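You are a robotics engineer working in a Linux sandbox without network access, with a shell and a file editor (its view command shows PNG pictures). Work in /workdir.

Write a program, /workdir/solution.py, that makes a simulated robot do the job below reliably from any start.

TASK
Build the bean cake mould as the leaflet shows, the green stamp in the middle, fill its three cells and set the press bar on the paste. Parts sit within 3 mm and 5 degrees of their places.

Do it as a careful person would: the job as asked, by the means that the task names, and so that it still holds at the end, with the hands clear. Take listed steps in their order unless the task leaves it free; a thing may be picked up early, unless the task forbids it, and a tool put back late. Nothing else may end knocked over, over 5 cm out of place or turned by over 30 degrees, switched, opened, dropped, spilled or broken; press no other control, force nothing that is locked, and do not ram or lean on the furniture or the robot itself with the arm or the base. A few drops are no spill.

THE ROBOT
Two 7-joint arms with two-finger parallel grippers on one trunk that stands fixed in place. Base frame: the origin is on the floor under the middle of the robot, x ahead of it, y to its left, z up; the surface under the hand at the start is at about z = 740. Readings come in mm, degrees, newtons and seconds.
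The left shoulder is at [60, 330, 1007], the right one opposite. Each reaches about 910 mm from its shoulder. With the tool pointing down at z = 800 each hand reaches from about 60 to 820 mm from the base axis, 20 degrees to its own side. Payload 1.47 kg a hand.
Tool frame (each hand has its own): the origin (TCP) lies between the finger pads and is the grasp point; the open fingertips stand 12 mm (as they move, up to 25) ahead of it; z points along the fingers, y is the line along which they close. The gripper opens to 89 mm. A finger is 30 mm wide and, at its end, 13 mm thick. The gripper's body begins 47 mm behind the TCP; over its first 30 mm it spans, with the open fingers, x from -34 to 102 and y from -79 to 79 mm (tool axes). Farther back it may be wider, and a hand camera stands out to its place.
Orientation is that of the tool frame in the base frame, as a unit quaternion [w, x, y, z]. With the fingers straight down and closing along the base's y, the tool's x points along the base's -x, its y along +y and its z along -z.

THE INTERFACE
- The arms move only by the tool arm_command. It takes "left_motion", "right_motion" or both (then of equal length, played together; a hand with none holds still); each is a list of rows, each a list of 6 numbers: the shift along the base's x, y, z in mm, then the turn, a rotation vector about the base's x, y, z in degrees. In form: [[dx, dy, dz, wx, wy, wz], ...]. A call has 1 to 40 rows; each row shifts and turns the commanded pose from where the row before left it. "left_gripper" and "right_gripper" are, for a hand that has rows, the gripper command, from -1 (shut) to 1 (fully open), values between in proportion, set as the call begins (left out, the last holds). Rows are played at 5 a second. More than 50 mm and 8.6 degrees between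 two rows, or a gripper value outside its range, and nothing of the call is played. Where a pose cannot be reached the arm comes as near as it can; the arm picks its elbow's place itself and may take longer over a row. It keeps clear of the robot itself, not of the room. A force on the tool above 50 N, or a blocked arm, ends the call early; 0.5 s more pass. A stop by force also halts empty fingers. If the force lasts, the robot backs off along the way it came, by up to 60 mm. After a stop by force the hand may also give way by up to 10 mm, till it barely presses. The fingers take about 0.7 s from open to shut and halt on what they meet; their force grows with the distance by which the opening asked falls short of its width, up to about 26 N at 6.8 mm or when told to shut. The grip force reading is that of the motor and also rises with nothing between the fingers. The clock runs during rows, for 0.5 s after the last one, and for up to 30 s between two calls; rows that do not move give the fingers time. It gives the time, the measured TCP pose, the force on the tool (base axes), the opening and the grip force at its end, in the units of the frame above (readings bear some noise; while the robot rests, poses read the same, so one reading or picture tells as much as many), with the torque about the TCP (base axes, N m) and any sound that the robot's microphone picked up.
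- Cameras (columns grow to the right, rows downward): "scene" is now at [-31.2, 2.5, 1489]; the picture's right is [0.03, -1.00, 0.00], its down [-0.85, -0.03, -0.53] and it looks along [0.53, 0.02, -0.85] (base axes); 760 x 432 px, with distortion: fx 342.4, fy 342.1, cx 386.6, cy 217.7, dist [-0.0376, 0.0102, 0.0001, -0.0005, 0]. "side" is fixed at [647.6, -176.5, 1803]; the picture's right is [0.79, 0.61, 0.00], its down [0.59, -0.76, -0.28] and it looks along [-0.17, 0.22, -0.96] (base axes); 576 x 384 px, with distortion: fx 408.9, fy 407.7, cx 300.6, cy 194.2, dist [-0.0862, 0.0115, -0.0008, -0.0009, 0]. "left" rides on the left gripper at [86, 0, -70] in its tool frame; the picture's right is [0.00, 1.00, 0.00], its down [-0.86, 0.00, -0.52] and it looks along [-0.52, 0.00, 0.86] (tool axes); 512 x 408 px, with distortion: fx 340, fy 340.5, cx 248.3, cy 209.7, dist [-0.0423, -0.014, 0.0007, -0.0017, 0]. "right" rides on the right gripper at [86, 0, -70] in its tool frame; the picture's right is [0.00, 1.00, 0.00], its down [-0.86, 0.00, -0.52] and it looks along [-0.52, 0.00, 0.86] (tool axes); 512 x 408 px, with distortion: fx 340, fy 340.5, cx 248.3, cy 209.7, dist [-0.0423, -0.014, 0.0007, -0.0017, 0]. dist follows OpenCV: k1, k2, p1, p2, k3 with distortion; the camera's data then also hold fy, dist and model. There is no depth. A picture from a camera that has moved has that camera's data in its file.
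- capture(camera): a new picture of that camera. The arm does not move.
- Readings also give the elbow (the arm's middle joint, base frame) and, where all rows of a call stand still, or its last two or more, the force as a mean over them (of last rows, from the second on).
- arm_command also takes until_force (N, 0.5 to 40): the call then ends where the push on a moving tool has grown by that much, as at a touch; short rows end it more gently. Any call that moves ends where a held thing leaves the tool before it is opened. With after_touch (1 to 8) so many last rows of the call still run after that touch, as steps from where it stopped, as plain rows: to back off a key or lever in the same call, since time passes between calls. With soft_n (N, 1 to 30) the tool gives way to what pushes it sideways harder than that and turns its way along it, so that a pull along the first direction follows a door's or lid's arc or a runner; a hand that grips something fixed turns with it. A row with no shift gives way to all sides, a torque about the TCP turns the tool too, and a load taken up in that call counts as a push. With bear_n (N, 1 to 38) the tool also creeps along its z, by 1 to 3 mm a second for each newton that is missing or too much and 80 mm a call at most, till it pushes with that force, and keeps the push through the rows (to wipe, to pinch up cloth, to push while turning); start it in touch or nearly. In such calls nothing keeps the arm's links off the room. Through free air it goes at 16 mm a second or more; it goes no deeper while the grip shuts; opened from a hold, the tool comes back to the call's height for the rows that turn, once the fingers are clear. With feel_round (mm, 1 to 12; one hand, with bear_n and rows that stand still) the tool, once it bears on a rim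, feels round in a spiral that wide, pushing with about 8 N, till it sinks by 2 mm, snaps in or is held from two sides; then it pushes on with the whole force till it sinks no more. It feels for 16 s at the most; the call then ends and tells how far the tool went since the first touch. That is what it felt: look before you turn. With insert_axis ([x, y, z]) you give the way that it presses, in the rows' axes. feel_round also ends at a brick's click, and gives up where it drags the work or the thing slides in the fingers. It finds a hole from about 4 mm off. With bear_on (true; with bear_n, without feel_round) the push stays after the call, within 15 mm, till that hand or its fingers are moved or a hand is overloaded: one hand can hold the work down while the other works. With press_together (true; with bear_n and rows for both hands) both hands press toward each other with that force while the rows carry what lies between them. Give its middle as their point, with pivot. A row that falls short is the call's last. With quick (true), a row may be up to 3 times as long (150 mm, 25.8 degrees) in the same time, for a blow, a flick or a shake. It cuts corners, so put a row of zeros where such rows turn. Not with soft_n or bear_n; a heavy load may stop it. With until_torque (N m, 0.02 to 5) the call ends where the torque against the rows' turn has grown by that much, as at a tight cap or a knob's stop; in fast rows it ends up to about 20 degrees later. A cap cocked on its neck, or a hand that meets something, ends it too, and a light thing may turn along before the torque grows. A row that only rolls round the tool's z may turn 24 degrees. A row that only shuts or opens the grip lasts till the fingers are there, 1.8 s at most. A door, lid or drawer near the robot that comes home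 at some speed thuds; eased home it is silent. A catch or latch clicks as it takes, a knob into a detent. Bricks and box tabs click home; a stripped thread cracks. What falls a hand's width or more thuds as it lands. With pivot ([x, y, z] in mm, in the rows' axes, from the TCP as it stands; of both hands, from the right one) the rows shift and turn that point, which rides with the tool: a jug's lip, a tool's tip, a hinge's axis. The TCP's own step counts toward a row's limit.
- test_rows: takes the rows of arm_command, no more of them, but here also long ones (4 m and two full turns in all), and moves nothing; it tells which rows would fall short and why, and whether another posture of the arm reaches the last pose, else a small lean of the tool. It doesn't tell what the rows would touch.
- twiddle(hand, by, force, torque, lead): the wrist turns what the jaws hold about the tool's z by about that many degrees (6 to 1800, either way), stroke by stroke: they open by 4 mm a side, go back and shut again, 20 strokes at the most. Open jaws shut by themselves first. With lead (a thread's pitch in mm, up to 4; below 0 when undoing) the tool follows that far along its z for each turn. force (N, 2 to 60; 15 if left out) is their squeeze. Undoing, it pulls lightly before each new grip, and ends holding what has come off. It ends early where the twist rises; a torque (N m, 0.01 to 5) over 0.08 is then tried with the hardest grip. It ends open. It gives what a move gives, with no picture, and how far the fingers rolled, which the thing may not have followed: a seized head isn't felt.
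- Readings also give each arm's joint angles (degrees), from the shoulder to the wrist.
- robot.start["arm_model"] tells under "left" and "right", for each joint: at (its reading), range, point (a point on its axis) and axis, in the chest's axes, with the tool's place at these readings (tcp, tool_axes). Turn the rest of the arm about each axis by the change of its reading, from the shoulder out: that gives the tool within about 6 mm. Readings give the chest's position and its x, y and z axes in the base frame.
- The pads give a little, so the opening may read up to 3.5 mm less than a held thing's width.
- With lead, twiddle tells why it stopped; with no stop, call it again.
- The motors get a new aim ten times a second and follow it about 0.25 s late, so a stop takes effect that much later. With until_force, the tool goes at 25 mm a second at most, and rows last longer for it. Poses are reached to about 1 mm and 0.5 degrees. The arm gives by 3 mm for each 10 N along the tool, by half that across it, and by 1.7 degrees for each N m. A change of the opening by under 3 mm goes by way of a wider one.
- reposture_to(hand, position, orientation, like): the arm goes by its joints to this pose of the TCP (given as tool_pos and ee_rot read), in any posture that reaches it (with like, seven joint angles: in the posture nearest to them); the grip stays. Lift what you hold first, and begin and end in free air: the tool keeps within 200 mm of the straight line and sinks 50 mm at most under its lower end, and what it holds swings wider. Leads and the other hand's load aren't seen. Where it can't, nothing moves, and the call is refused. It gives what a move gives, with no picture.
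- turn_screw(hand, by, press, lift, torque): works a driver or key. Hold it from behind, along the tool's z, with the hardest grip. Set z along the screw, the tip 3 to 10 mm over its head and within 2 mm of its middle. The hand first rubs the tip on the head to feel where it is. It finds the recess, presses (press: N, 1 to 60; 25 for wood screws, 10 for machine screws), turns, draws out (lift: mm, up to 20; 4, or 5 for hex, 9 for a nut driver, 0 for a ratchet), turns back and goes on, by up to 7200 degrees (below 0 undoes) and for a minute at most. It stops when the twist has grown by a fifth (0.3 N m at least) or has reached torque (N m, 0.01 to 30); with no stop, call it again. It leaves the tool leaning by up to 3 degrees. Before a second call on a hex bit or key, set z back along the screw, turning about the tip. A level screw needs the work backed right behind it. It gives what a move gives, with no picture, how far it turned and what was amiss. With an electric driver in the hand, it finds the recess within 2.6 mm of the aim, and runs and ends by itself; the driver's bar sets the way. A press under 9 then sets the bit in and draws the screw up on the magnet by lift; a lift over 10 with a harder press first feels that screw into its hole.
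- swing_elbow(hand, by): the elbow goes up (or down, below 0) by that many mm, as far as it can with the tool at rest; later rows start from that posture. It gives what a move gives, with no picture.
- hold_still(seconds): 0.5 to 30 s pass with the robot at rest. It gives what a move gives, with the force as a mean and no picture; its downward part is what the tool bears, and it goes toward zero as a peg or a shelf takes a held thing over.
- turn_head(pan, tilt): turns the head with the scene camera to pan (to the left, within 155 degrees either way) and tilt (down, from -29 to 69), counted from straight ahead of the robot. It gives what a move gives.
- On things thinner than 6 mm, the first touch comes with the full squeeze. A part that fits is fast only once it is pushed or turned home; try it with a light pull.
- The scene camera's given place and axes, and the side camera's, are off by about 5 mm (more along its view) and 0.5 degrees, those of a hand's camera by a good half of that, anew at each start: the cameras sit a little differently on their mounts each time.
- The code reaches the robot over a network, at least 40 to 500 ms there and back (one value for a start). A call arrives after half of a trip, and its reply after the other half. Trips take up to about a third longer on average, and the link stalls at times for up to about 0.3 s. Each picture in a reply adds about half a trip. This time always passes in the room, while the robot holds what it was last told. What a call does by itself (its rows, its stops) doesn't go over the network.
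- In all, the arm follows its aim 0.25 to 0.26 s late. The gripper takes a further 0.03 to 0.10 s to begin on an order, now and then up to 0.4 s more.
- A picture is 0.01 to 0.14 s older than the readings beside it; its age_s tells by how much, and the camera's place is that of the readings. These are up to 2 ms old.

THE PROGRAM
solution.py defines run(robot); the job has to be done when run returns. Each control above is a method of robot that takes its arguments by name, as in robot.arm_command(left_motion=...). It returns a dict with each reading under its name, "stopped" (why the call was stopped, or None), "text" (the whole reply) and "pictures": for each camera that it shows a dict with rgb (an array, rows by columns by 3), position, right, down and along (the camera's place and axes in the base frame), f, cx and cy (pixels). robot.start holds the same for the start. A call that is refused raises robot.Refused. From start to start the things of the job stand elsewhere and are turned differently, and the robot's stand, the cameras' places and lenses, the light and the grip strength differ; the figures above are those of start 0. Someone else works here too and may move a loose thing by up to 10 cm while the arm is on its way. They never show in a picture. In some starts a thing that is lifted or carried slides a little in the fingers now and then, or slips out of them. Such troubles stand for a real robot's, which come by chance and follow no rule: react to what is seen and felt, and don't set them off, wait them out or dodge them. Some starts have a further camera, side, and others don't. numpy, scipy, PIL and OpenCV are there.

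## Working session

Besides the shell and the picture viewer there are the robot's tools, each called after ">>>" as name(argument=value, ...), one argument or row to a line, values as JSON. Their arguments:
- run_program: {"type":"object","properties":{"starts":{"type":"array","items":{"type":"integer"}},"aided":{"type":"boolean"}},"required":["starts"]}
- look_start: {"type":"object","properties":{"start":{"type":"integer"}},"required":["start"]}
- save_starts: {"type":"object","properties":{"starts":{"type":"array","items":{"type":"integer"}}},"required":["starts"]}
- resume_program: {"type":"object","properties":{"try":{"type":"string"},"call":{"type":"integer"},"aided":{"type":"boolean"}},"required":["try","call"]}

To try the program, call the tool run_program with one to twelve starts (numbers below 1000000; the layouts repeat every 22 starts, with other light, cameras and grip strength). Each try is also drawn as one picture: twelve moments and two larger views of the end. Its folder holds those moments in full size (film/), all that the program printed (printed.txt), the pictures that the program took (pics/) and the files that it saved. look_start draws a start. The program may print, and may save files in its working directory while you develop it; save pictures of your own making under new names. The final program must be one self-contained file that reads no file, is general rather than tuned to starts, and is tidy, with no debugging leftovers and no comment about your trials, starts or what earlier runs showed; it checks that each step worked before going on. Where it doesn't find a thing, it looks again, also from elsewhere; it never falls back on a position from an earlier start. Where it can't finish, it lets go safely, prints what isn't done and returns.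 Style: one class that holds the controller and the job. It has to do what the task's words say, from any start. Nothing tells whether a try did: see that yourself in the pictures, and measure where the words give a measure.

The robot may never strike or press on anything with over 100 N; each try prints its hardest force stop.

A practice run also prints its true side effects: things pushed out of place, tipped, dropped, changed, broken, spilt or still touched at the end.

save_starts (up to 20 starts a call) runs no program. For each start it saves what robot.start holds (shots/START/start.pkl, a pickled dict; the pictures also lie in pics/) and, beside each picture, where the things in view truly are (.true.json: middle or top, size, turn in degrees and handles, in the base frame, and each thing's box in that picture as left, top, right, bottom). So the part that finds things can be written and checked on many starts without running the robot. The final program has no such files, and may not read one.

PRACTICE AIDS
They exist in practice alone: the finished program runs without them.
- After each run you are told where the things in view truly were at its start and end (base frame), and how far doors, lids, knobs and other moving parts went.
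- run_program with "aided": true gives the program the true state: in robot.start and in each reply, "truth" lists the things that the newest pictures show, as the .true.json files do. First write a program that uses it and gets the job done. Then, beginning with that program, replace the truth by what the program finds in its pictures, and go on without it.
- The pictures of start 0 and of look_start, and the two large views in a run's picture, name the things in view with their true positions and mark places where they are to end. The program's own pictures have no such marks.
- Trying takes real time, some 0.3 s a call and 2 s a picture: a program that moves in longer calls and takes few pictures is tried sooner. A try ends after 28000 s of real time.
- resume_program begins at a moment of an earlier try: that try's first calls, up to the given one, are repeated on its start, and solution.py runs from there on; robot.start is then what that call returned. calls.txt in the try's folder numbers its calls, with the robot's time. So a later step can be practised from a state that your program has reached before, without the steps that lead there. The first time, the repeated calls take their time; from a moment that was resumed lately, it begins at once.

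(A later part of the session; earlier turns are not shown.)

>>> run_program(
  starts=[13,0],
  aided=true,
)

```text
start 13: the program ran to its end; ended at 112 s after 81 calls; force stops 0; side effects: none; picture: runs/006_start13/film.png
truly, at the start (base frame, mm): mould board middle [621.0, 86.0, 796.0], turned -98.0 degrees; mould rail middle [528.0, 425.0, 757.0], turned -84.0 degrees; mould rail middle [580.0, 393.0, 757.0], turned -95.0 degrees; cross slat middle [814.0, 491.0, 755.0], turned 118.0 degrees; cross slat middle [654.0, 502.0, 755.0], turned -85.0 degrees; cross slat middle [714.0, 372.0, 755.0], turned 11.0 degrees; cross slat middle [736.0, 320.0, 755.0], turned 5.0 degrees; flower stamp middle [540.0, -307.0, 748.0], turned -123.0 degrees; ring stamp middle [507.0, -204.0, 748.0], turned -6.0 degrees; lattice stamp middle [561.0, -115.0, 748.0], turned -26.0 degrees; bean paste block middle [771.0, -269.0, 757.0], turned 152.0 degrees; bean paste block middle [650.0, -302.0, 761.0], turned 42.0 degrees; bean paste block middle [749.0, -121.0, 757.0], turned -80.0 degrees; press bar middle [772.0, 64.0, 765.0], turned -91.0 degrees; paste tray middle [659.0, -220.0, 744.0], turned -90.0 degrees
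truly, at the end (base frame, mm): mould board middle [621.0, 86.0, 796.0], turned -98.0 degrees; mould rail middle [528.0, 425.0, 757.0], turned -84.0 degrees; mould rail middle [580.0, 393.0, 757.0], turned -95.0 degrees; cross slat middle [814.0, 491.0, 755.0], turned 118.0 degrees; cross slat middle [654.0, 502.0, 755.0], turned -85.0 degrees; cross slat middle [714.0, 372.0, 755.0], turned 11.0 degrees; cross slat middle [736.0, 320.0, 755.0], turned 5.0 degrees; flower stamp middle [540.0, -307.0, 748.0], turned -123.0 degrees; ring stamp middle [507.0, -204.0, 748.0], turned -6.0 degrees; lattice stamp middle [561.0, -115.0, 748.0], turned -26.0 degrees; bean paste block middle [771.0, -269.0, 757.0], turned 152.0 degrees; bean paste block middle [650.0, -302.0, 761.0], turned 42.0 degrees; bean paste block middle [749.0, -121.0, 757.0], turned -80.0 degrees; press bar middle [772.0, 64.0, 765.0], turned -91.0 degrees; leaflet middle [924.0, -34.0, 873.0], turned -92.0 degrees; paste tray middle [659.0, -220.0, 744.0], turned -90.0 degrees
3958 [array([610. , 100. , 740. ,   0. ,   0. ,  80.7])]
left c0 True [551.8 105.1 934.6] [21.3, 15.0, 3.5, 103.4, -1.1, 61.6, -159.7] [  24.6   15.1    0.   103.4    0.    61.6 -160.4] 6.8
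left c1 True [610.   84.9 953.5] [19.3, 22.5, -0.2, 91.7, 16.1, 62.0, -78.2] [ 18.8  22.3   0.4  92.   15.9  61.6 -77.9] 6.1
left c2 True [626.3 192.3 929.4] [12.4, 23.4, -2.7, 92.7, 12.1, 64.5, 84.6] [10.  23.4  0.1 92.8 11.1 64.2 85.2] 7.7
left c3 True [541.6 139.5 892.8] [27.1, 5.7, -6.1, 128.1, 5.6, 31.6, 166.6] [ 24.7   5.6  -3.7 128.2   5.2  31.4 167. ] 6.3
left s0 True [ 564.8  392.5 1065.3] [-28.7, 19.0, 27.0, 76.8, -6.1, 97.8, -167.5] [ -29.9   19.3   28.5   76.7   -6.4   97.9 -167. ] 11.4
left s1 True [ 701.4  320.9 1027.3] [-1.6, 37.7, 4.5, 54.1, -2.8, 88.1, -143.1] [   0.8   37.8    0.    53.9    0.    88.4 -144.2] 5.2
left s2 True [ 671.6  119.1 1010.2] [12.1, 39.4, 12.6, 54.8, -7.8, 86.6, -167.6] [  11.4   39.3   14.1   55.1   -8.9   86.5 -167. ] 5.1
right c0 True [551.8  94.9 934.6] [37.8, 38.5, 4.7, 67.9, -2.9, 73.7, -142.7] [  40.8   38.5    0.    67.9   -0.    73.6 -144.2] 12.4
right c1 True [610.  115.1 953.5] [34.2, 45.0, 1.9, 57.0, 11.5, 69.9, -57.8] [ 34.7  44.6   1.1  57.7  12.2  69.3 -58.1] 6.2
right c2 True [626.3   7.7 929.4] [27.5, 37.3, 0.3, 72.0, 10.0, 67.8, 104.2] [ 27.3  37.6   0.5  71.3   9.9  68.3 104.3] 7.9
right c3 True [541.6  60.5 892.8] [32.6, 23.3, 7.9, 103.8, -8.8, 38.8, -164.5] [  38.5   23.1    1.3  103.8   -4.8   38.4 -167. ] 10.1
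right s0 True [ 564.8 -192.5 1065.3] [11.8, 19.3, 1.0, 74.5, 5.2, 96.7, -152.2] [  12.7   19.3   -0.2   74.5    5.6   96.8 -152.4] 5.7
right s1 True [ 681.2 -106.8  978.1] [23.8, 34.8, -1.9, 68.5, -7.5, 71.6, -120.5] [  22.8   34.6   -0.3   68.8   -8.7   71.4 -120.1] 5.2
right s2 True [649.1  76.9 964.3] [35.8, 47.7, 0.6, 50.2, -5.2, 73.1, -152.4] [  36.2   47.8   -0.4   49.9   -4.2   73.3 -153.2] 5.3

start 0: the program ran to its end; ended at 133 s after 81 calls; force stops 0; side effects: none; picture: runs/006_start0/film.png
truly, at the start (base frame, mm): mould board middle [366.0, 19.0, 796.0], turned -94.0 degrees; mould rail middle [420.0, 412.0, 757.0], turned 88.0 degrees; mould rail middle [355.0, 322.0, 757.0], turned 81.0 degrees; cross slat middle [667.0, 394.0, 755.0], turned -174.0 degrees; cross slat middle [546.0, 333.0, 755.0], turned -146.0 degrees; cross slat middle [273.0, 323.0, 755.0], turned 64.0 degrees; cross slat middle [451.0, 219.0, 755.0], turned -7.0 degrees; flower stamp middle [278.0, -374.0, 748.0], turned -33.0 degrees; ring stamp middle [260.0, -180.0, 748.0], turned -78.0 degrees; lattice stamp middle [293.0, -279.0, 748.0], turned 19.0 degrees; bean paste block middle [418.0, -348.0, 761.0], turned -11.0 degrees; bean paste block middle [422.0, -202.0, 761.0], turned 142.0 degrees; bean paste block middle [515.0, -306.0, 757.0], turned -54.0 degrees; press bar middle [513.0, -102.0, 765.0], turned 95.0 degrees; leaflet middle [667.0, -66.0, 873.0], turned -88.0 degrees; paste tray middle [411.0, -282.0, 744.0], turned -94.0 degrees
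truly, at the end (base frame, mm): mould board middle [366.0, 19.0, 796.0], turned -94.0 degrees; mould rail middle [420.0, 412.0, 757.0], turned 88.0 degrees; mould rail middle [355.0, 322.0, 757.0], turned 81.0 degrees; cross slat middle [667.0, 394.0, 755.0], turned -174.0 degrees; cross slat middle [546.0, 333.0, 755.0], turned -146.0 degrees; cross slat middle [273.0, 323.0, 755.0], turned 64.0 degrees; cross slat middle [451.0, 219.0, 755.0], turned -7.0 degrees; flower stamp middle [278.0, -374.0, 748.0], turned -33.0 degrees; ring stamp middle [260.0, -180.0, 748.0], turned -78.0 degrees; lattice stamp middle [293.0, -279.0, 748.0], turned 19.0 degrees; bean paste block middle [418.0, -348.0, 761.0], turned -11.0 degrees; bean paste block middle [422.0, -202.0, 761.0], turned 142.0 degrees; bean paste block middle [515.0, -306.0, 757.0], turned -54.0 degrees; press bar middle [513.0, -102.0, 765.0], turned 95.0 degrees; leaflet middle [667.0, -66.0, 873.0], turned -88.0 degrees; paste tray middle [411.0, -282.0, 744.0], turned -94.0 degrees
2564 [array([360. ,  20. , 740. ,   0. ,   0. ,  86.9])]
left c0 True [301.8  25.1 934.6] [50.6, -13.2, 1.1, 136.4, 0.1, 56.8, -133.2] [  51.6  -13.2    0.   136.5    0.    56.8 -133.4] 7.4
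left c1 True [360.    4.9 953.5] [43.2, -11.2, -0.3, 134.5, 15.1, 47.3, -56.7] [ 44.4 -11.2  -1.4 134.6  14.6  47.2 -56. ] 7.5
left c2 True [376.3 112.3 929.4] [28.9, -16.4, 1.0, 141.5, 12.5, 52.2, 102.4] [ 31.8 -16.4  -1.8 141.5  11.3  52.  103.4] 9.1
left c3 True [291.6  59.5 892.8] [51.1, -25.4, 0.3, 159.1, -9.4, 32.7, -151.2] [  49.6  -25.4    1.9  159.1   -8.6   32.7 -151.9] 11.1
left s0 True [ 314.8  312.5 1065.3] [5.2, -33.5, -3.3, 129.5, 1.8, 95.6, -162.3] [   2.2  -33.7   -1.1  129.6    2.8   95.6 -163.6] 7.2
left s1 True [ 451.4  240.9 1027.3] [12.3, -14.6, 0.5, 122.2, 0.1, 72.6, -132.3] [  12.8  -14.9    0.   122.5    0.    72.4 -132.2] 6.7
left s2 True [ 421.6   39.1 1010.2] [30.6, -2.6, 8.1, 112.7, 0.4, 69.8, -151.4] [  38.8   -2.5    0.   112.6    0.    69.9 -151.2] 7.9
right c0 True [301.8  14.9 934.6] [52.5, -7.0, 2.2, 130.2, 0.6, 56.9, -130.4] [  55.    -7.     0.   130.2    0.    56.8 -130. ] 14.8
right c1 True [360.   35.1 953.5] [43.6, -5.8, 3.1, 129.2, 14.7, 46.6, -52.6] [ 47.7  -5.8  -0.8 129.2  14.   46.4 -51.9] 7.5
right c2 True [376.3 -72.3 929.4] [36.3, -12.2, -1.2, 137.8, 11.4, 50.6, 108.3] [ 36.5 -12.1  -1.3 137.7  11.4  50.7 108.2] 9.2
right c3 True [291.6 -19.5 892.8] [54.3, -17.9, 1.1, 152.9, -11.6, 31.9, -145.3] [  53.6  -18.1    1.9  153.   -11.    32.  -145.9] 11.1
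right s0 True [ 314.8 -272.5 1065.3] [10.7, -33.3, -1.8, 129.4, 3.9, 94.6, -155.6] [  10.3  -33.1   -1.5  129.3    4.    94.8 -155.9] 7.2
right s1 True [ 451.4 -200.9 1027.3] [18.2, -12.7, 0.0, 120.3, 0.0, 72.5, -126.7] [  18.3  -12.8    0.   120.5    0.    72.3 -126.7] 6.6
right s2 True [ 421.6    0.9 1010.2] [31.1, 2.6, 11.6, 106.9, -0.6, 70.6, -147.2] [  42.5    2.5    0.   106.8   -0.    70.6 -147.5] 6.4
```

```bash
cd /workdir && ls && wc -l src/* && cat src/a_geom.py src/b_vision.py
```

```text
calib8.npy
chk.py
col.py
col2.py
fb.py
ff.py
ff2.py
fp.py
fs.py
fs2.py
load.py
mont.py
off.py
overview.txt
pics
plot.py
runs
shots
solution.py
src
start0
xbase.py
  218 src/a_geom.py
  277 src/b_vision.py
  126 src/c_robot.py
   36 src/d_tmp.py
   28 src/path.py
  685 total
"""Builds the bean cake mould: stamps, rails, cross slats, paste blocks, press bar.

Each part is found by fitting a model of its edges to the hand cameras' pictures. A held part and
the board are measured in one picture, the part is lowered under a force guard, and its seat is
checked before the next part is taken. Lengths are in mm, angles in degrees, poses are 4 x 4.
"""
from itertools import product
from types import SimpleNamespace

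import cv2
import numpy as np
from numpy.linalg import inv, norm
from scipy.optimize import least_squares
from scipy.spatial.transform import Rotation

TABLE_Z = 740.0
BOARD_TOP = 24.0
POST_TOP = 112.0
FULL_OPENING = 89.0
SIDE = {"left": 1, "right": -1}


# ---------------------------------------------------------------- poses and boxes

def pose(position=(0, 0, 0), turn=(0, 0, 0)):
    matrix = np.eye(4)
    matrix[:3, :3] = Rotation.from_rotvec(turn, degrees=True).as_matrix()
    matrix[:3, 3] = position
    return matrix


def shift(x=0.0, y=0.0, z=0.0):
    return pose((x, y, z))


def spin(x=0.0, y=0.0, z=0.0):
    return pose(turn=(x, y, z))


def turn_of(matrix):
    return Rotation.from_matrix(matrix[:3, :3]).as_rotvec(degrees=True)


def twist_of(matrix):
    return np.r_[matrix[:3, 3], turn_of(matrix)]


def yaw_of(matrix):
    return np.degrees(np.arctan2(matrix[1, 0], matrix[0, 0]))


def tilt_of(matrix):
    return np.degrees(np.arccos(np.clip(matrix[2, 2], -1, 1)))


def mapped(matrix, points):
    return np.asarray(points) @ matrix[:3, :3].T + matrix[:3, 3]


def unit(vectors):
    return vectors / np.maximum(norm(vectors, axis=-1, keepdims=True), 1e-9)


def tool_pose(position, heading=0.0, lean=0.0):
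    """Fingers down, the camera looking towards the heading, the tips leaning that way."""
    return pose(position) @ spin(z=heading) @ spin(y=180 - lean)


def box(x, y, z):
    """Low and high corner; a single number stands for a span of that much to either side."""
    return np.array([(-s, s) if np.isscalar(s) else sorted(s) for s in (x, y, z)], float).T


def corners(boxes):
    return np.array([corner for one in boxes for corner in product(*one.T)])


def box_distance(boxes, points):
    """The least distance of the points from the boxes, below zero inside."""
    beyond = np.maximum(boxes[:, 0] - points[:, None], points[:, None] - boxes[:, 1])
    return np.min(norm(np.maximum(beyond, 0), axis=2) + np.minimum(beyond.max(2), 0), initial=np.inf)


def hidden(boxes, points, eye, margin):
    """For each point, whether one of the boxes, grown by the margin, stands between it and the eye."""
    ray = np.where(np.abs(eye - points) < 1e-9, 1e-9, eye - points)[:, None]
    low = (boxes[:, 0] - margin - points[:, None]) / ray
    high = (boxes[:, 1] + margin - points[:, None]) / ray
    enter, leave = np.minimum(low, high).max(2), np.maximum(low, high).min(2)
    return ((leave > enter) & (leave > 0) & (enter < 1)).any(1)


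# ---------------------------------------------------------------- shapes

def rectangle(half_x, half_y, x=0.0, y=0.0):
    return np.array([(-half_x, -half_y), (half_x, -half_y), (half_x, half_y), (-half_x, half_y)]) + (x, y)


def circle(radius, x):
    angles = np.radians(np.arange(0, 360, 15))
    return np.c_[x + radius * np.cos(angles), radius * np.sin(angles)]


def prism(outline, low, high, radius=0.0, rims=(0, 1), sides=True, step=3.0):
    """Samples on the edges of an outline (anticlockwise; clockwise for a hole) drawn out along z.

    A sample is a row of five vectors: point, tangent, both faces' normals, and the edge's radius.
    """
    def spaced(length):
        count = max(1, int((length - 2 * radius) / step))
        return radius + (length - 2 * radius) * (np.arange(count) + 0.8) / (count + 0.6)

    points = np.c_[outline, np.zeros(len(outline))]
    spans = np.roll(points, -1, 0) - points
    up = np.array([0.0, 0.0, 1.0])
    normals = np.cross(unit(spans), up)
    rows = []
    for point, span, normal, before in zip(points, spans, normals, np.roll(normals, 1, 0)):
        for rim, along in product(rims, spaced(norm(span))):
            place = point + along * unit(span) + (low, high)[rim] * up
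            rows.append([place, unit(span), normal, (2 * rim - 1) * up, [radius] * 3])
        if sides and np.cross(before, normal)[2] > 0:
            rounding = [radius if abs(before @ normal) < 0.1 else 0.0] * 3
            rows += [[point + (low + z) * up, up, before, normal, rounding] for z in spaced(high - low)]
    return np.array(rows)


def box_edges(one, radius=0.0, step=3.0):
    outline = rectangle(*(one[1, :2] - one[0, :2]) / 2, *one[:, :2].mean(0))
    return prism(outline, *one[:, 2], radius, step=step)


def make_shape(colour, hull, boxes, edges):
    """The hull serves the coarse search, the edges the fine fit, the boxes hiding and clearance."""
    edges = np.concatenate(edges)
    step = np.clip(np.ptp(hull, axis=0).max() / 10, 7, 20)
    return SimpleNamespace(colour=colour, hull=hull, boxes=np.array(boxes), edges=edges,
                           outline=box_edges(hull, step=step), middle=hull.mean(0),
                           points=np.r_[edges[::2, 0], corners(boxes)])


def notched_shape(colour, length, thickness, height, notches, width, from_top):
    depth, chamfer = 15.3, 1.5
    outline = [(-length / 2, 0), (length / 2, 0), (length / 2, height)]
    for x in sorted(notches, reverse=True):
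        side = [(width / 2 + chamfer, height), (width / 2, height - chamfer), (width / 2, height - depth)]
        outline += [(x + u, z) for u, z in side] + [(x - u, z) for u, z in side[::-1]]
    outline.append((-length / 2, height))
    ends = [-length / 2] + [x + s * width / 2 for x in sorted(notches) for s in (-1, 1)] + [length / 2]
    back, teeth = (0, height - depth), (height - depth, height)
    if not from_top:
        outline = [(x, height - z) for x, z in outline[::-1]]
        back, teeth = (depth, height), (0, depth)
    boxes = [box(length / 2, thickness / 2, back)]
    boxes += [box(span, thickness / 2, teeth) for span in zip(ends[::2], ends[1::2])]
    edges = prism(outline, -thickness / 2, thickness / 2, 0.6, step=2.0)[:, :, [0, 2, 1]]
    return make_shape(colour, box(length / 2, thickness / 2, (0, height)), boxes, [edges])


def board_shape():
    slab = box(145, 75, (0, BOARD_TOP))
    hollows = [rectangle(18.75, 18.75, x=x) for x in (-60, 0, 60)]
    hollows += [rectangle(108.75, 6.75, y=y) for y in (-31, 31)]
    edges = [box_edges(slab, step=4.0)]
    edges += [prism(hollow[::-1], 0, BOARD_TOP, rims=(1,), sides=False, step=4.0) for hollow in hollows]
    edges += [prism(circle(5, x), BOARD_TOP + 3, 100, rims=(), step=4.0) for x in (-122, 122)]
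    posts = [box((x - 4.5, x + 4.5), 4.5, (BOARD_TOP, POST_TOP)) for x in (-122, 122)]
    return make_shape("wood", slab, [slab] + posts, edges)


def stamp_shape(colour):
    plate = box(23.5, 23.5, (5, 13))
    return make_shape(colour, plate, [plate, box(18, 18, (0, 5))], [box_edges(plate, 0.5, step=2.0)])


def paste_shape():
    block = box(21, 21, (0, 34))
    return make_shape("yellow", block, [block], [box_edges(block, 3.0, step=2.0)])


def bar_shape():
    beam, handle = box(108, 22, (12, 26)), box(40, 11, (16, 50))
    pads = [box((x - 22, x + 22), 22, (0, 12)) for x in (-60, 0, 60)]
    edges = [box_edges(beam, 2.0), box_edges(handle, 5.0)] + [box_edges(pad, 0.5) for pad in pads]
    edges += [prism(circle(18, x), 12, 26) for x in (-122, 122)]
    edges += [prism(circle(7.4, x)[::-1], 12, 26, rims=(1,), sides=False) for x in (-122, 122)]
    eyes = [box((x - 15, x + 15), 15, (12, 26)) for x in (-122, 122)]
    return make_shape("wood", box(138, 21, (10, 26)), [beam, handle] + pads + eyes, edges)


SHAPES = {
    "board": board_shape(),
    "press bar": bar_shape(),
    "rail": notched_shape("wood", 216, 12, 35, (-90, -30, 30, 90), 11.2, from_top=True),
    "slat": notched_shape("pale wood", 110, 10, 30, (-31, 31), 13.2, from_top=False),
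    "paste": paste_shape(),
    "green stamp": stamp_shape("green"),
    "red stamp": stamp_shape("red"),
    "black stamp": stamp_shape("black"),
}


def tip_reach(opening):
    """How far the fingertips stand ahead of the TCP: they ride on a parallelogram of 55 mm links."""
    return np.sqrt(55 ** 2 - (opening / 2 - 9) ** 2) - 30


def finger_boxes(opening):
    tip, inner = tip_reach(opening), opening / 2
    layers = [(15, 0, 7, 0, 44), (9, 7, 14, 3, 44), (16, 2, 19, 37, 75), (14, 19, 32, 48, 75)]
    return np.array([box(half, (s * (inner + near), s * (inner + far)), (tip - front, tip - back))
                     for half, near, far, front, back in layers for s in (-1, 1)])


def hand_boxes(opening):
    body = [box(30, 50, (-85, -46)), box((-56, 40), 52, (-160, -85)), box(9, 79, (-90, -44)),
            box((70, 104), 16, (-100, -59)), box((40, 90), 8, (-135, -80)), box(48, 48, (-290, -160))]
    return np.r_[finger_boxes(opening), body]


# ---------------------------------------------------------------- pictures

def white_of(rgb):
    """The colour of the white table in a picture, or None where too little of it shows."""
    pixels = rgb[::4, ::4].reshape(-1, 3).astype(np.float32)
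    top = pixels.max(1)
    pale = (top - pixels.min(1) < 0.2 * top) & (top > 0.65 * np.percentile(top, 97))
    return np.median(pixels[pale], axis=0) if pale.mean() > 0.04 else None


def colour_maps(rgb, white, scale):
    """For each colour of a part, how well each pixel fits it, from 0 to 1 (scale: pixels a mm)."""
    balanced = cv2.GaussianBlur(rgb, (0, 0), 0.7) / white.astype(np.float32)
    hue, saturation, value = cv2.split(cv2.cvtColor(balanced, cv2.COLOR_RGB2HSV))
    hue = np.where(hue > 300, hue - 360, hue)

    def within(channel, low, high, soft):
        return np.clip(np.minimum(channel - low, high - channel) / soft + 0.5, 0, 1)

    def morph(field, kind, size):
        return cv2.morphologyEx(field, kind, np.ones((int(size * scale) | 1,) * 2))

    tinted = within(saturation, 0.2, 2, 0.1) * within(value, 0.1, 9, 0.05)
    maps = {
        "tinted": tinted,
        "wood": within(saturation, 0.14, 2, 0.1) * within(value, 0.1, 9, 0.05) * within(hue, 3, 33, 4),
        "pale wood": tinted * within(hue, 31, 44, 4) * within(saturation, 0, 0.68, 0.1),
        "yellow": within(saturation, 0.33, 2, 0.1) * within(hue, 43, 66, 4),
        "green": within(saturation, 0.12, 2, 0.08) * within(hue, 80, 175, 10),
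        "red": tinted * within(hue, -25, 6, 4),
    }
    # The stamps bear gilt patterns. The black one turns grey in glare, so its pattern stands for it.
    gilt = tinted * within(hue, 0, 100, 4)
    for name in ("green", "red"):
        maps[name] = np.maximum(maps[name], gilt * morph(morph(maps[name], cv2.MORPH_OPEN, 2), cv2.MORPH_CLOSE, 20))
    taken = np.maximum(morph(gilt, cv2.MORPH_OPEN, 13), np.maximum(maps["green"], maps["red"]))
    dots = tinted * within(hue, 28, 55, 4) * (1 - morph(taken, cv2.MORPH_DILATE, 5))
    maps["black"] = morph(morph(dots, cv2.MORPH_CLOSE, 12), cv2.MORPH_DILATE, 9)
    return maps


def project(view, points):
    """Pixels of points given in the camera's frame, and whether each lies in the picture."""
    depth = np.maximum(points[..., 2], 1e-3)
    x, y = np.clip(points[..., 0] / depth, -2, 2), np.clip(points[..., 1] / depth, -2, 2)
    k1, k2, p1, p2 = view.distortion
    r = x * x + y * y
    gain = 1 + r * (k1 + k2 * r)
    u = view.focal[0] * (x * gain + 2 * p1 * x * y + p2 * (r + 2 * x * x)) + view.centre[0]
    v = view.focal[1] * (y * gain + 2 * p2 * x * y + p1 * (r + 2 * y * y)) + view.centre[1]
    rows, columns = view.rgb.shape[:2]
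    inside = (depth > 10) & (r < 2.5) & (u > 3) & (v > 3) & (u < columns - 4) & (v < rows - 4)
    return np.stack([u, v], -1), inside


def covered(view, solids):
    """The pixels that solids (pose, boxes, margin) cover."""
    mask = np.zeros(view.rgb.shape[:2], np.uint8)
    for where, boxes, margin in solids:
        for one in boxes:
            points = mapped(inv(view.pose) @ where, corners([one + [[-margin], [margin]]]))
            pixels = points[:, :2] / np.maximum(points[:, 2:], 5) * view.focal + view.centre
            if points[:, 2].max() > 5:
                cv2.fillConvexPoly(mask, cv2.convexHull(pixels.round().astype(np.int32)), 1)
    return mask > 0


def colour_at(view, field, points):
    """A map's values at points in the camera's frame; NaN outside the picture."""
    pixels, inside = project(view, points)
    pixels = np.where(inside[..., None], pixels + 0.5, 0).astype(np.int32)
    return np.where(inside, field[pixels[..., 1], pixels[..., 0]], np.nan)


def facing(edges, eye):
    """Which edges face the eye, which of them are contours, and the way out of the shape there."""
    sight = unit(eye - edges[:, 0])
    first, second = (sight * edges[:, 2]).sum(-1), (sight * edges[:, 3]).sum(-1)
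    contour = first * second < 0
    outward = np.where(contour[..., None], np.abs(second)[..., None] * edges[:, 2]
                       + np.abs(first)[..., None] * edges[:, 3], edges[:, 2] + edges[:, 3])
    return np.maximum(first, second) > 0, contour, unit(outward)


def outline_scores(views, fields, shape, poses):
    """For each pose, how well the part's colour fills its contour and ends there (at most 1)."""
    edges = shape.outline.astype(np.float32)
    total, seen, expected = np.zeros((3, len(poses)))
    for view, field in zip(views, fields):
        local = (inv(view.pose) @ poses).astype(np.float32)
        back, origin = local[:, :3, :3].transpose(0, 2, 1), local[:, None, :3, 3]
        _, contour, outward = facing(edges, -origin @ local[:, :3, :3])
        step = np.maximum(3.0, 1.5 * origin[..., 2:] / view.focal[0]).astype(np.float32) * outward
        inner = colour_at(view, field, (edges[:, 0] - step) @ back + origin)
        outer = colour_at(view, field, (edges[:, 0] + step) @ back + origin)
        known = contour & ~np.isnan(inner)
        total += np.where(known, inner * (1 - 0.7 * np.nan_to_num(outer, nan=0.3)), 0).sum(1)
        seen += known.sum(1)
        expected = np.maximum(expected, contour.sum(1))
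    return total / np.maximum(seen, 0.5 * expected)


def visible_edges(view, shape, where, solids):
    """Points, tangents and weights of the edge samples that show in a view (in the part's frame)."""
    eye = (inv(where) @ view.pose)[:3, 3]
    shown, contour, outward = facing(shape.edges, eye)
    sharp = (shape.edges[:, 2] * shape.edges[:, 3]).sum(1) < 0.8
    keep = contour | (shown & sharp & (shape.edges[:, 4, 0] < 4))
    keep &= project(view, mapped(inv(view.pose) @ where, shape.edges[:, 0]))[1]
    edges, contour, outward = shape.edges[keep], contour[keep], outward[keep]
    keep = ~hidden(shape.boxes, edges[:, 0], eye, -0.1)
    for other, boxes, margin in solids:
        to_other = inv(other) @ where
        keep &= ~hidden(boxes, mapped(to_other, edges[:, 0]), mapped(to_other, eye), margin)
    points = edges[:, 0] + edges[:, 4] * (outward - edges[:, 2] - edges[:, 3])
    weights = np.where(contour, 1.0, 0.5 / np.maximum(1, edges[:, 4, 0]))
    return points[keep], edges[keep, 1], weights[keep]


def find_edges(view, pixels, normals, reach):
    """Offset along each normal to the likeliest colour edge within reach pixels, and its strength."""
    offsets = np.arange(-reach - 1, reach + 1.01, 0.25)
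    profile = 0
    for aside in (-1, 0, 1):
        start = pixels + aside * normals[:, ::-1] * (-1, 1)
        grid = (start[:, None] + offsets[:, None] * normals[:, None]).astype(np.float32)
        profile = profile + cv2.remap(view.rgb, grid, None, cv2.INTER_CUBIC, borderMode=cv2.BORDER_REPLICATE) / 3
    slope = norm(profile[:, 4:] - profile[:, :-4], axis=2)
    before, middle, after, offsets = slope[:, :-2], slope[:, 1:-1], slope[:, 2:], offsets[3:-3]
    merit = ((middle > before) & (middle >= after)) * np.sqrt(middle) * np.exp(-(offsets / reach) ** 2)
    best = np.arange(len(merit)), merit.argmax(1)
    bend = np.minimum(before[best] - 2 * middle[best] + after[best], -1e-6)
    fraction = np.clip(0.5 * (before[best] - after[best]) / bend, -1, 1)
    return offsets[best[1]] + 0.25 * fraction, middle[best] * (merit[best] > 0)


def edge_equations(view, shape, where, frame, solids, reach):
    """Rows of: how an edge sample moves (px) per twist about the frame, its offset, weight, strength."""
    points, tangents, weights = visible_edges(view, shape, where, view.hand + solids)
    if not len(points):
        return np.zeros((0, 9))
    to_frame, to_camera = inv(frame) @ where, inv(view.pose) @ frame
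    points, tangents = mapped(to_frame, points), tangents @ to_frame[:3, :3].T
    in_camera = mapped(to_camera, points)
    pixels = project(view, in_camera)[0]
    rates = np.stack([project(view, in_camera + 0.01 * axis)[0] - pixels for axis in to_camera[:3, :3].T], -1) * 100
    normals = unit((rates @ tangents[..., None])[..., 0])[:, ::-1] * (-1, 1)
    gradient = (normals[:, None] @ rates)[:, 0]
    scale = view.focal[0] / np.median(in_camera[:, 2])
    offsets, strength = find_edges(view, pixels, normals, np.clip(reach * scale, 2, 16))
    return np.c_[gradient, np.radians(np.cross(points, gradient)), offsets, weights, strength]


def fit_edges(views, shape, guess, frame, spread, solids=(), reaches=(4, 2.5, 1.5, 0.8, 0.5)):
    """Refine a pose on the edges, held to the guess by its spread (six values about the frame).

    Gives the pose and its support: the share of its contour that has an edge in the pictures.
    """
    stiffness = np.diag(1.0 / np.square(spread))
    where = guess
    for reach in reaches:
        rows = np.concatenate([edge_equations(view, shape, where, frame, list(solids), reach) for view in views])
        if len(rows) < 15:
            return guess, 0.0
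        rates, offsets, weights, strength = rows[:, :6], *rows[:, 6:].T
        drift = twist_of(inv(frame) @ where @ inv(guess) @ frame)
        step = np.zeros(6)
        for tolerance in np.maximum(0.35, np.percentile(np.abs(offsets), 75) * np.array([2, 1, 0.7, 0.5, 0.35])):
            trust = 4 * weights * np.clip((strength - 3) / 20, 0, 1) / (1 + ((offsets - rates @ step) / tolerance) ** 2)
            step = np.linalg.solve(rates.T * trust @ rates + stiffness, rates.T * trust @ offsets - stiffness @ drift)
        where = frame @ pose(step[:3], step[3:]) @ inv(frame) @ where
    agrees = (np.abs(offsets - rates @ step) < 1.0) & (strength > 5)
    return where, np.average(agrees, weights=weights ** 2)


def colour_fields(views, colour, solids=()):
    """Each view's map of a colour, NaN where the hand or one of the solids covers it."""
    return [np.where(covered(view, view.hand + list(solids)), np.nan, view.maps[colour]) for view in views]


def grid_poses(start, frame, *steps):
    """The start pose moved about the frame by each combination of the steps (x, y, z and turns)."""
    twists = np.stack(np.meshgrid(*steps), -1).reshape(-1, 6).astype(float)
    moves = np.tile(np.eye(4), (len(twists), 1, 1))
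    moves[:, :3, :3] = Rotation.from_rotvec(twists[:, 3:], degrees=True).as_matrix()
    moves[:, :3, 3] = twists[:, :3]
    return frame @ moves @ inv(frame) @ start


def steps(span, step):
    return np.arange(-span, span + step / 2, step)


def in_colour(views, fields, points):
    """Whether a point shows the colour in some view, and another colour in none."""
    values = np.array([colour_at(view, field, mapped(inv(view.pose), points)) for view, field in zip(views, fields)])
    return (values > 0.4).any(0), ~(values < 0.15).any(0)


def table_poses(views, fields, shape, rest, zone, step):
    """Poses of a part resting in a zone (a box) that the colour in the views leaves possible."""
    size = np.ptp(shape.hull, axis=0)
    x, y = np.meshgrid(*(np.arange(low, high, step) for low, high in zone.T[:2]))
    middle = mapped(rest, shape.middle)
    places = np.c_[x.ravel(), y.ravel(), np.full(x.size, zone[0, 2] + middle[2])]
    places = places[np.logical_and(*in_colour(views, fields, places))]
    period = 90 if size[0] == size[1] and rest[2, 2] ** 2 > 0.5 else 180
    poses = []
    for yaw in np.arange(0, period, min(7.5, 90 * step / size[0])):
        turned = spin(z=yaw) @ shift(*-middle) @ rest
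        keep = places
        for reach in (0.4, -0.4, 0.2, -0.2):
            keep = keep[in_colour(views, fields, keep + reach * size[0] * turned[:3, 0])[1]]
        across = 1.5 * norm(size[1:]) * spin(z=yaw)[:3, 1]
        ends = [in_colour(views, fields, keep + side * across) for side in (-1, 1)]
        keep = keep[~np.all(ends, axis=(0, 1))]
        some = np.tile(turned, (len(keep), 1, 1))
        some[:, :3, 3] += keep
        poses.append(some)
    return np.concatenate(poses)


def best_poses(views, fields, shape, poses, count, apart, least):
    """The best scoring poses, no two with both their ends nearer to each other than apart."""
    scores = np.concatenate([np.zeros(0)] + [outline_scores(views, fields, shape, poses[i:i + 2000])
                                             for i in range(0, len(poses), 2000)])
    middles = poses[:, :3, :3] @ shape.middle + poses[:, :3, 3]
    axes = poses[:, :3, 0] * (shape.hull[1, 0] - shape.hull[1, 1])
    found = []
    while len(found) < count and scores.max(initial=0) > least:
        best = scores.argmax()
        found.append(poses[best])
        swing = np.minimum(norm(axes - axes[best], axis=1), norm(axes + axes[best], axis=1))
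        scores[norm(middles - middles[best], axis=1) + swing < apart] = 0
    return found


# ---------------------------------------------------------------- the arm

def arm_forward(arm, angles):
    """The tool's pose in the chest's frame, and how it moves (mm, degrees) per degree of each joint."""
    axes, points = np.array(arm["axis"]), np.array(arm["point"])
    turns = Rotation.from_rotvec(axes * (angles - arm["at"])[:, None], degrees=True).as_matrix()
    rotation, offset = np.eye(3), np.zeros(3)
    for i, turn in enumerate(turns):
        offset = offset + rotation @ (points[i] - turn @ points[i])
        rotation = rotation @ turn
        axes[i], points[i] = rotation @ axes[i], rotation @ points[i] + offset
    tool = shift(*rotation @ arm["tcp"] + offset)
    tool[:3, :3] = rotation @ np.array(arm["tool_axes"]).T
    return tool, np.c_[np.radians(np.cross(axes, tool[:3, 3] - points)), axes].T


def arm_posture(arm, target):
    """Joint angles that reach a pose in the chest's frame with the elbow high and bent, or None."""
    limits = np.array(arm["range"]) + (8, -8)
    limits[3] = (40, 177)
    radial = target[:3, 3] - arm["point"][0]
    guess = np.array([np.degrees(np.arctan2(radial[1], radial[0])) * arm["axis"][0][2], 10, 0, 100, 0, 65, 0])
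    tool, rates = arm_forward(arm, guess)
    roll = (turn_of(target @ inv(tool)) @ rates[3:, 6] + 180) % 360 - 180
    for last in [roll] + [roll - 360 * np.sign(roll)] * int(abs(roll) > 140):
        angles = np.r_[guess[:6], last]
        for _ in range(40):
            tool, rates = arm_forward(arm, angles)
            error = np.r_[target[:3, 3] - tool[:3, 3], turn_of(target @ inv(tool))]
            beyond = np.clip(angles, *limits.T) - angles
            rows = np.r_[rates, np.diag(3.0 * (beyond != 0)), 0.02 * np.eye(7)[2:3], 0.05 * np.eye(7)]
            step = np.linalg.lstsq(rows, np.r_[error, 3 * beyond, -0.02 * angles[2], np.zeros(7)], rcond=None)[0]
            angles = angles + step * min(1, 20 / np.abs(step).max())
            if np.abs(step).max() < 0.2:
                break
        if np.abs(error).max() < 0.7 and np.abs(beyond).max() < 2 and abs(angles[2]) < 75:
            return angles
    return None
```

```bash
cd /workdir && cat src/path.py src/c_robot.py src/d_tmp.py load.py mont.py; ls runs runs/006_start0
```

```text
def straight_path(start, end, step, roll=0.0):
    """Poses from start (left out) to end; roll is the share of the turn made about the tool's z."""
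    turn = turn_of(inv(start) @ end @ spin(z=-roll))
    travel = end[:3, 3] - start[:3, 3]
    count = int(np.ceil(max(1, norm(travel) / step, (norm(turn) + abs(roll)) / 8)))
    return [shift(*share * travel) @ start @ spin(*share * turn) @ spin(z=share * roll)
            for share in np.arange(1, count + 1) / count]


def over_path(start, end, step=35.0):
    """Straight up to the height of the end (less where the way leads back), then on to it."""
    rise, back = end[2, 3] - start[2, 3], norm((end - start)[:2, 3])
    corner = shift(z=rise if back < 60 else min(rise, max(0.0, TABLE_Z + 150 - start[2, 3]))) @ start
    return [start] + straight_path(start, corner, step) + straight_path(corner, end, step)


def rows_between(poses):
    return [np.r_[(after - before)[:3, 3], turn_of(after @ inv(before))].tolist()
            for before, after in zip(poses, poses[1:])]


def nearest_on_path(poses, tool):
    """Where on a path a stopped tool's commanded pose lies; the tool's own pose if it is far off."""
    fine = [poses[0]] + [p for a, b in zip(poses, poses[1:]) for p in straight_path(a, b, 0.25)]
    offsets = [norm((p - tool)[:3, 3]) + 50 * norm((p - tool)[:3, :3]) for p in fine]
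    return fine[np.argmin(offsets)] if min(offsets) < 5 else tool


# ---------------------------------------------------------------- the controller and the job

CAMERA = shift(86.2, 0, -69.2) @ spin(y=-31.1) @ spin(z=90)
TRAVEL_Z = TABLE_Z + 210


class MouldBuilder:
    def __init__(self, robot):
        self.robot = robot
        self.state = robot.start
        self.chest = shift(*robot.start["chest position"])
        self.aim = {hand: self.tool(hand) for hand in SIDE}
        self.mount = {camera: np.eye(4) for camera in ("left", "right", "scene")}
        self.white = {}
        self.parked = set()
        self.board = None
        self.stands = []
        self.loose = []
        self.built = []

    # ------------------------------------------------------------ moving

    def tool(self, hand):
        matrix = shift(*self.state[f"{hand}_tool_pos"])
        matrix[:3, :3] = Rotation.from_quat(np.roll(self.state[f"{hand}_ee_rot"], -1)).as_matrix()
        return matrix

    def opening(self, hand):
        return self.state[f"{hand}_opening"]

    def posture(self, hand, target):
        return arm_posture(self.robot.start["arm_model"][hand], inv(self.chest) @ target)

    def play(self, hand, path, opening=None, **guards):
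        """Run the tool through the poses, a row each; False if the robot stopped on the way."""
        if opening is not None:
            guards[f"{hand}_gripper"] = float(np.clip(2 * opening / FULL_OPENING - 1, -1, 1))
        for first in range(0, len(path), 40):
            poses = [self.aim[hand]] + path[first:first + 40]
            self.state = self.robot.arm_command(**{f"{hand}_motion": rows_between(poses)}, **guards)
            self.aim[hand] = poses[-1]
            if self.state["stopped"] or "out of reach" in self.state["text"]:
                self.aim[hand] = nearest_on_path(poses, self.tool(hand))
                return False
        return True

    def move(self, hand, target, step=35.0, **options):
        return self.play(hand, straight_path(self.aim[hand], target, step), **options)

    def nudge(self, hand, x=0.0, y=0.0, z=0.0, **options):
        return self.move(hand, shift(x, y, z) @ self.aim[hand], **options)

    def set_opening(self, hand, opening):
        rows = 2 + int(abs(self.opening(hand) - opening) / 25)
        return self.play(hand, [self.aim[hand]] * rows, opening)

    def reposture(self, hand, target):
        """Go through free air to a pose, in the posture with the elbow high."""
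        angles = self.posture(hand, target)
        orientation = np.roll(Rotation.from_matrix(target[:3, :3]).as_quat(), 1)
        like = {} if angles is None else {"like": angles.tolist()}
        try:
            self.state = self.robot.reposture_to(hand=hand, position=target[:3, 3].tolist(),
                                                 orientation=orientation.tolist(), **like)
        except self.robot.Refused:
            return False
        arrived = norm(self.tool(hand)[:3, 3] - target[:3, 3]) < 3 and not self.state["stopped"]
        self.aim[hand] = target if arrived else self.tool(hand)
        return arrived

    def gate(self, hand, where):
        """A pose over the near half of the table, from which a straight way leads to the given one."""
        gate = where.copy()
        gate[2, 3] = max(gate[2, 3], TRAVEL_Z)
        if self.board is not None:
            gate[0, 3] = min(gate[0, 3], self.board[0, 3] + 80)
        return gate

    def travel(self, hand, target):
        """Take the empty hand over everything on the table to a pose, the other hand out of its way."""
        other = "left" if hand == "right" else "right"
        if other not in self.parked and hand in self.parked:
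            self.park(other)
        self.parked.discard(hand)
        here = self.aim[hand]
        way_out = over_path(here, self.gate(hand, here))
        gate = self.gate(hand, target)
        return (self.play(hand, way_out) and self.reposture(hand, gate)
                and self.play(hand, over_path(target, gate)[-2::-1] + [target]))

    def park(self, hand):
        if hand not in self.parked:
            self.travel(hand, tool_pose((300, 520 * SIDE[hand], TABLE_Z + 300), 90 * SIDE[hand]))
            self.parked.add(hand)

    # ------------------------------------------------------------ looking

    def look(self, camera):
        picture = self.robot.capture(camera=camera)["pictures"][camera]
        given = shift(*picture["position"])
        given[:3, :3] = Rotation.from_matrix(np.array([picture[k] for k in ("right", "down", "along")]).T).as_matrix()
        view = SimpleNamespace(rgb=picture["rgb"].astype(np.float32), given=given, pose=given @ self.mount[camera],
                               focal=np.array([picture["f"], picture.get("fy", picture["f"])]),
                               centre=np.array([picture["cx"], picture["cy"]]),
                               distortion=[float(k) for k in picture.get("dist", (0, 0, 0, 0))[:4]],
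                               tool=given @ inv(CAMERA), hand=[])
        if camera in SIDE:
            view.hand = [(view.tool, finger_boxes(self.opening(camera)), 1.0)]
        white = white_of(view.rgb)
        self.white[camera] = white if white is not None else self.white.get(camera, np.full(3, 180.0))
        distance = (given[2, 3] - TABLE_Z - 15) / max(0.5, -given[2, 2])
        view.maps = colour_maps(view.rgb, self.white[camera], view.focal[0] / max(distance, 100))
        return view

    def look_from(self, hand, point, distance, heading, lean=0.0):
        """A picture of a point from the first of some like poses that the arm reaches, or None."""
        for nearer, more_lean in ((1.0, 0), (0.92, 10), (0.85, 20), (0.8, 30)):
            turned = tool_pose(point, heading, lean + more_lean)
            target = turned @ CAMERA @ shift(z=-distance * nearer) @ inv(CAMERA)
            target[:3, 3] -= turned[:3, :3] @ CAMERA[:3, 3]
            lowest = mapped(target, corners(hand_boxes(FULL_OPENING)))[:, 2].min()
            if lowest > TABLE_Z + POST_TOP + 15 and self.posture(hand, target) is not None and self.travel(hand, target):
                return self.look(hand)
        return None

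    def find_board(self):
        view = self.look("scene")
        shape = SHAPES["board"]
        fields = colour_fields([view], "wood")
        poses = table_poses([view], fields, shape, np.eye(4), box((200, 850), 450, (TABLE_Z, TABLE_Z)), 10)
        found = best_poses([view], fields, shape, poses, 1, 50, 0.6)
        print(len(poses), [twist_of(f).round(1) for f in found])
        self.board = found[0]


def run(robot):
    import pickle, time
    np.set_printoptions(precision=1, suppress=True, linewidth=200)
    b = MouldBuilder(robot)
    for hand in SIDE:
        b.park(hand)
    views = {}
    views['scene'] = b.look('scene')
    b.find_board()
    c = b.board[:3, 3] + (0, 0, 24)
    T = {}
    for hand, s in SIDE.items():
        shots = [('c0', c, 280, -s * 5, 0), ('c1', c, 290, 90 * s, -15), ('c2', c, 290, -100 * s, 10), ('c3', c, 250, -s * 30, 15),
                 ('s0', c + (20, s * 310, -10), 420, s * 15, -12), ('s1', c + (190, s * 290, -10), 400, s * 35, 0), ('s2', c + (170, s * 0, -10), 380, s * -10, 0)]
        for name, p, d, h, l in shots:
            t = robot.start and b.state['time_s']
            v = b.look_from(hand, p, d, h, l)
            print(hand, name, v is not None, b.aim[hand][:3, 3], b.state[hand + '_joint angles'], b.posture(hand, b.aim[hand]), round(b.state['time_s'] - t, 1))
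            views[hand + name] = v
            for t in b.robot.hold_still(seconds=0.5)['truth']:
                T[t['name'], tuple(t['centre'])] = t
    for v in views.values():
        if v is not None:
            v.maps = None; v.rgb = v.rgb.astype(np.uint8)
    pickle.dump((views, list(T.values()), b.board), open('views.pkl', 'wb'))
import pickle, json, glob, numpy as np
def load(s):
    return pickle.load(open(f'shots/{s}/start.pkl','rb'))
def truth(s):
    T={}
    for f in glob.glob(f'shots/{s}/pics/*.true.json'):
        for t in json.load(open(f))['things']:
            T[(t['name'],tuple(t['centre']))]=t
    return sorted(T.values(),key=lambda t:t['name'])
import sys,cv2,numpy as np
def mont(out,files,cols=3,scale=1.0,rot=False):
    ims=[cv2.imread(f) if isinstance(f,str) else f for f in files]
    if rot: ims=[i[::-1,::-1].copy() for i in ims]
    h=max(i.shape[0] for i in ims);w=max(i.shape[1] for i in ims)
    ims=[cv2.copyMakeBorder(i,0,h-i.shape[0],0,w-i.shape[1],0) for i in ims]
    ims=[cv2.resize(i,None,fx=scale,fy=scale,interpolation=cv2.INTER_CUBIC if scale>1 else cv2.INTER_AREA) for i in ims]
    while len(ims)%cols: ims.append(ims[0]*0)
    cv2.imwrite(out,np.vstack([np.hstack(ims[i:i+cols]) for i in range(0,len(ims),cols)]))
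runs:
003_start0
004_start8
005_start8
006_start0
006_start13

runs/006_start0:
calls.txt
film
film.png
pics
printed.txt
solution.py
views.pkl
```

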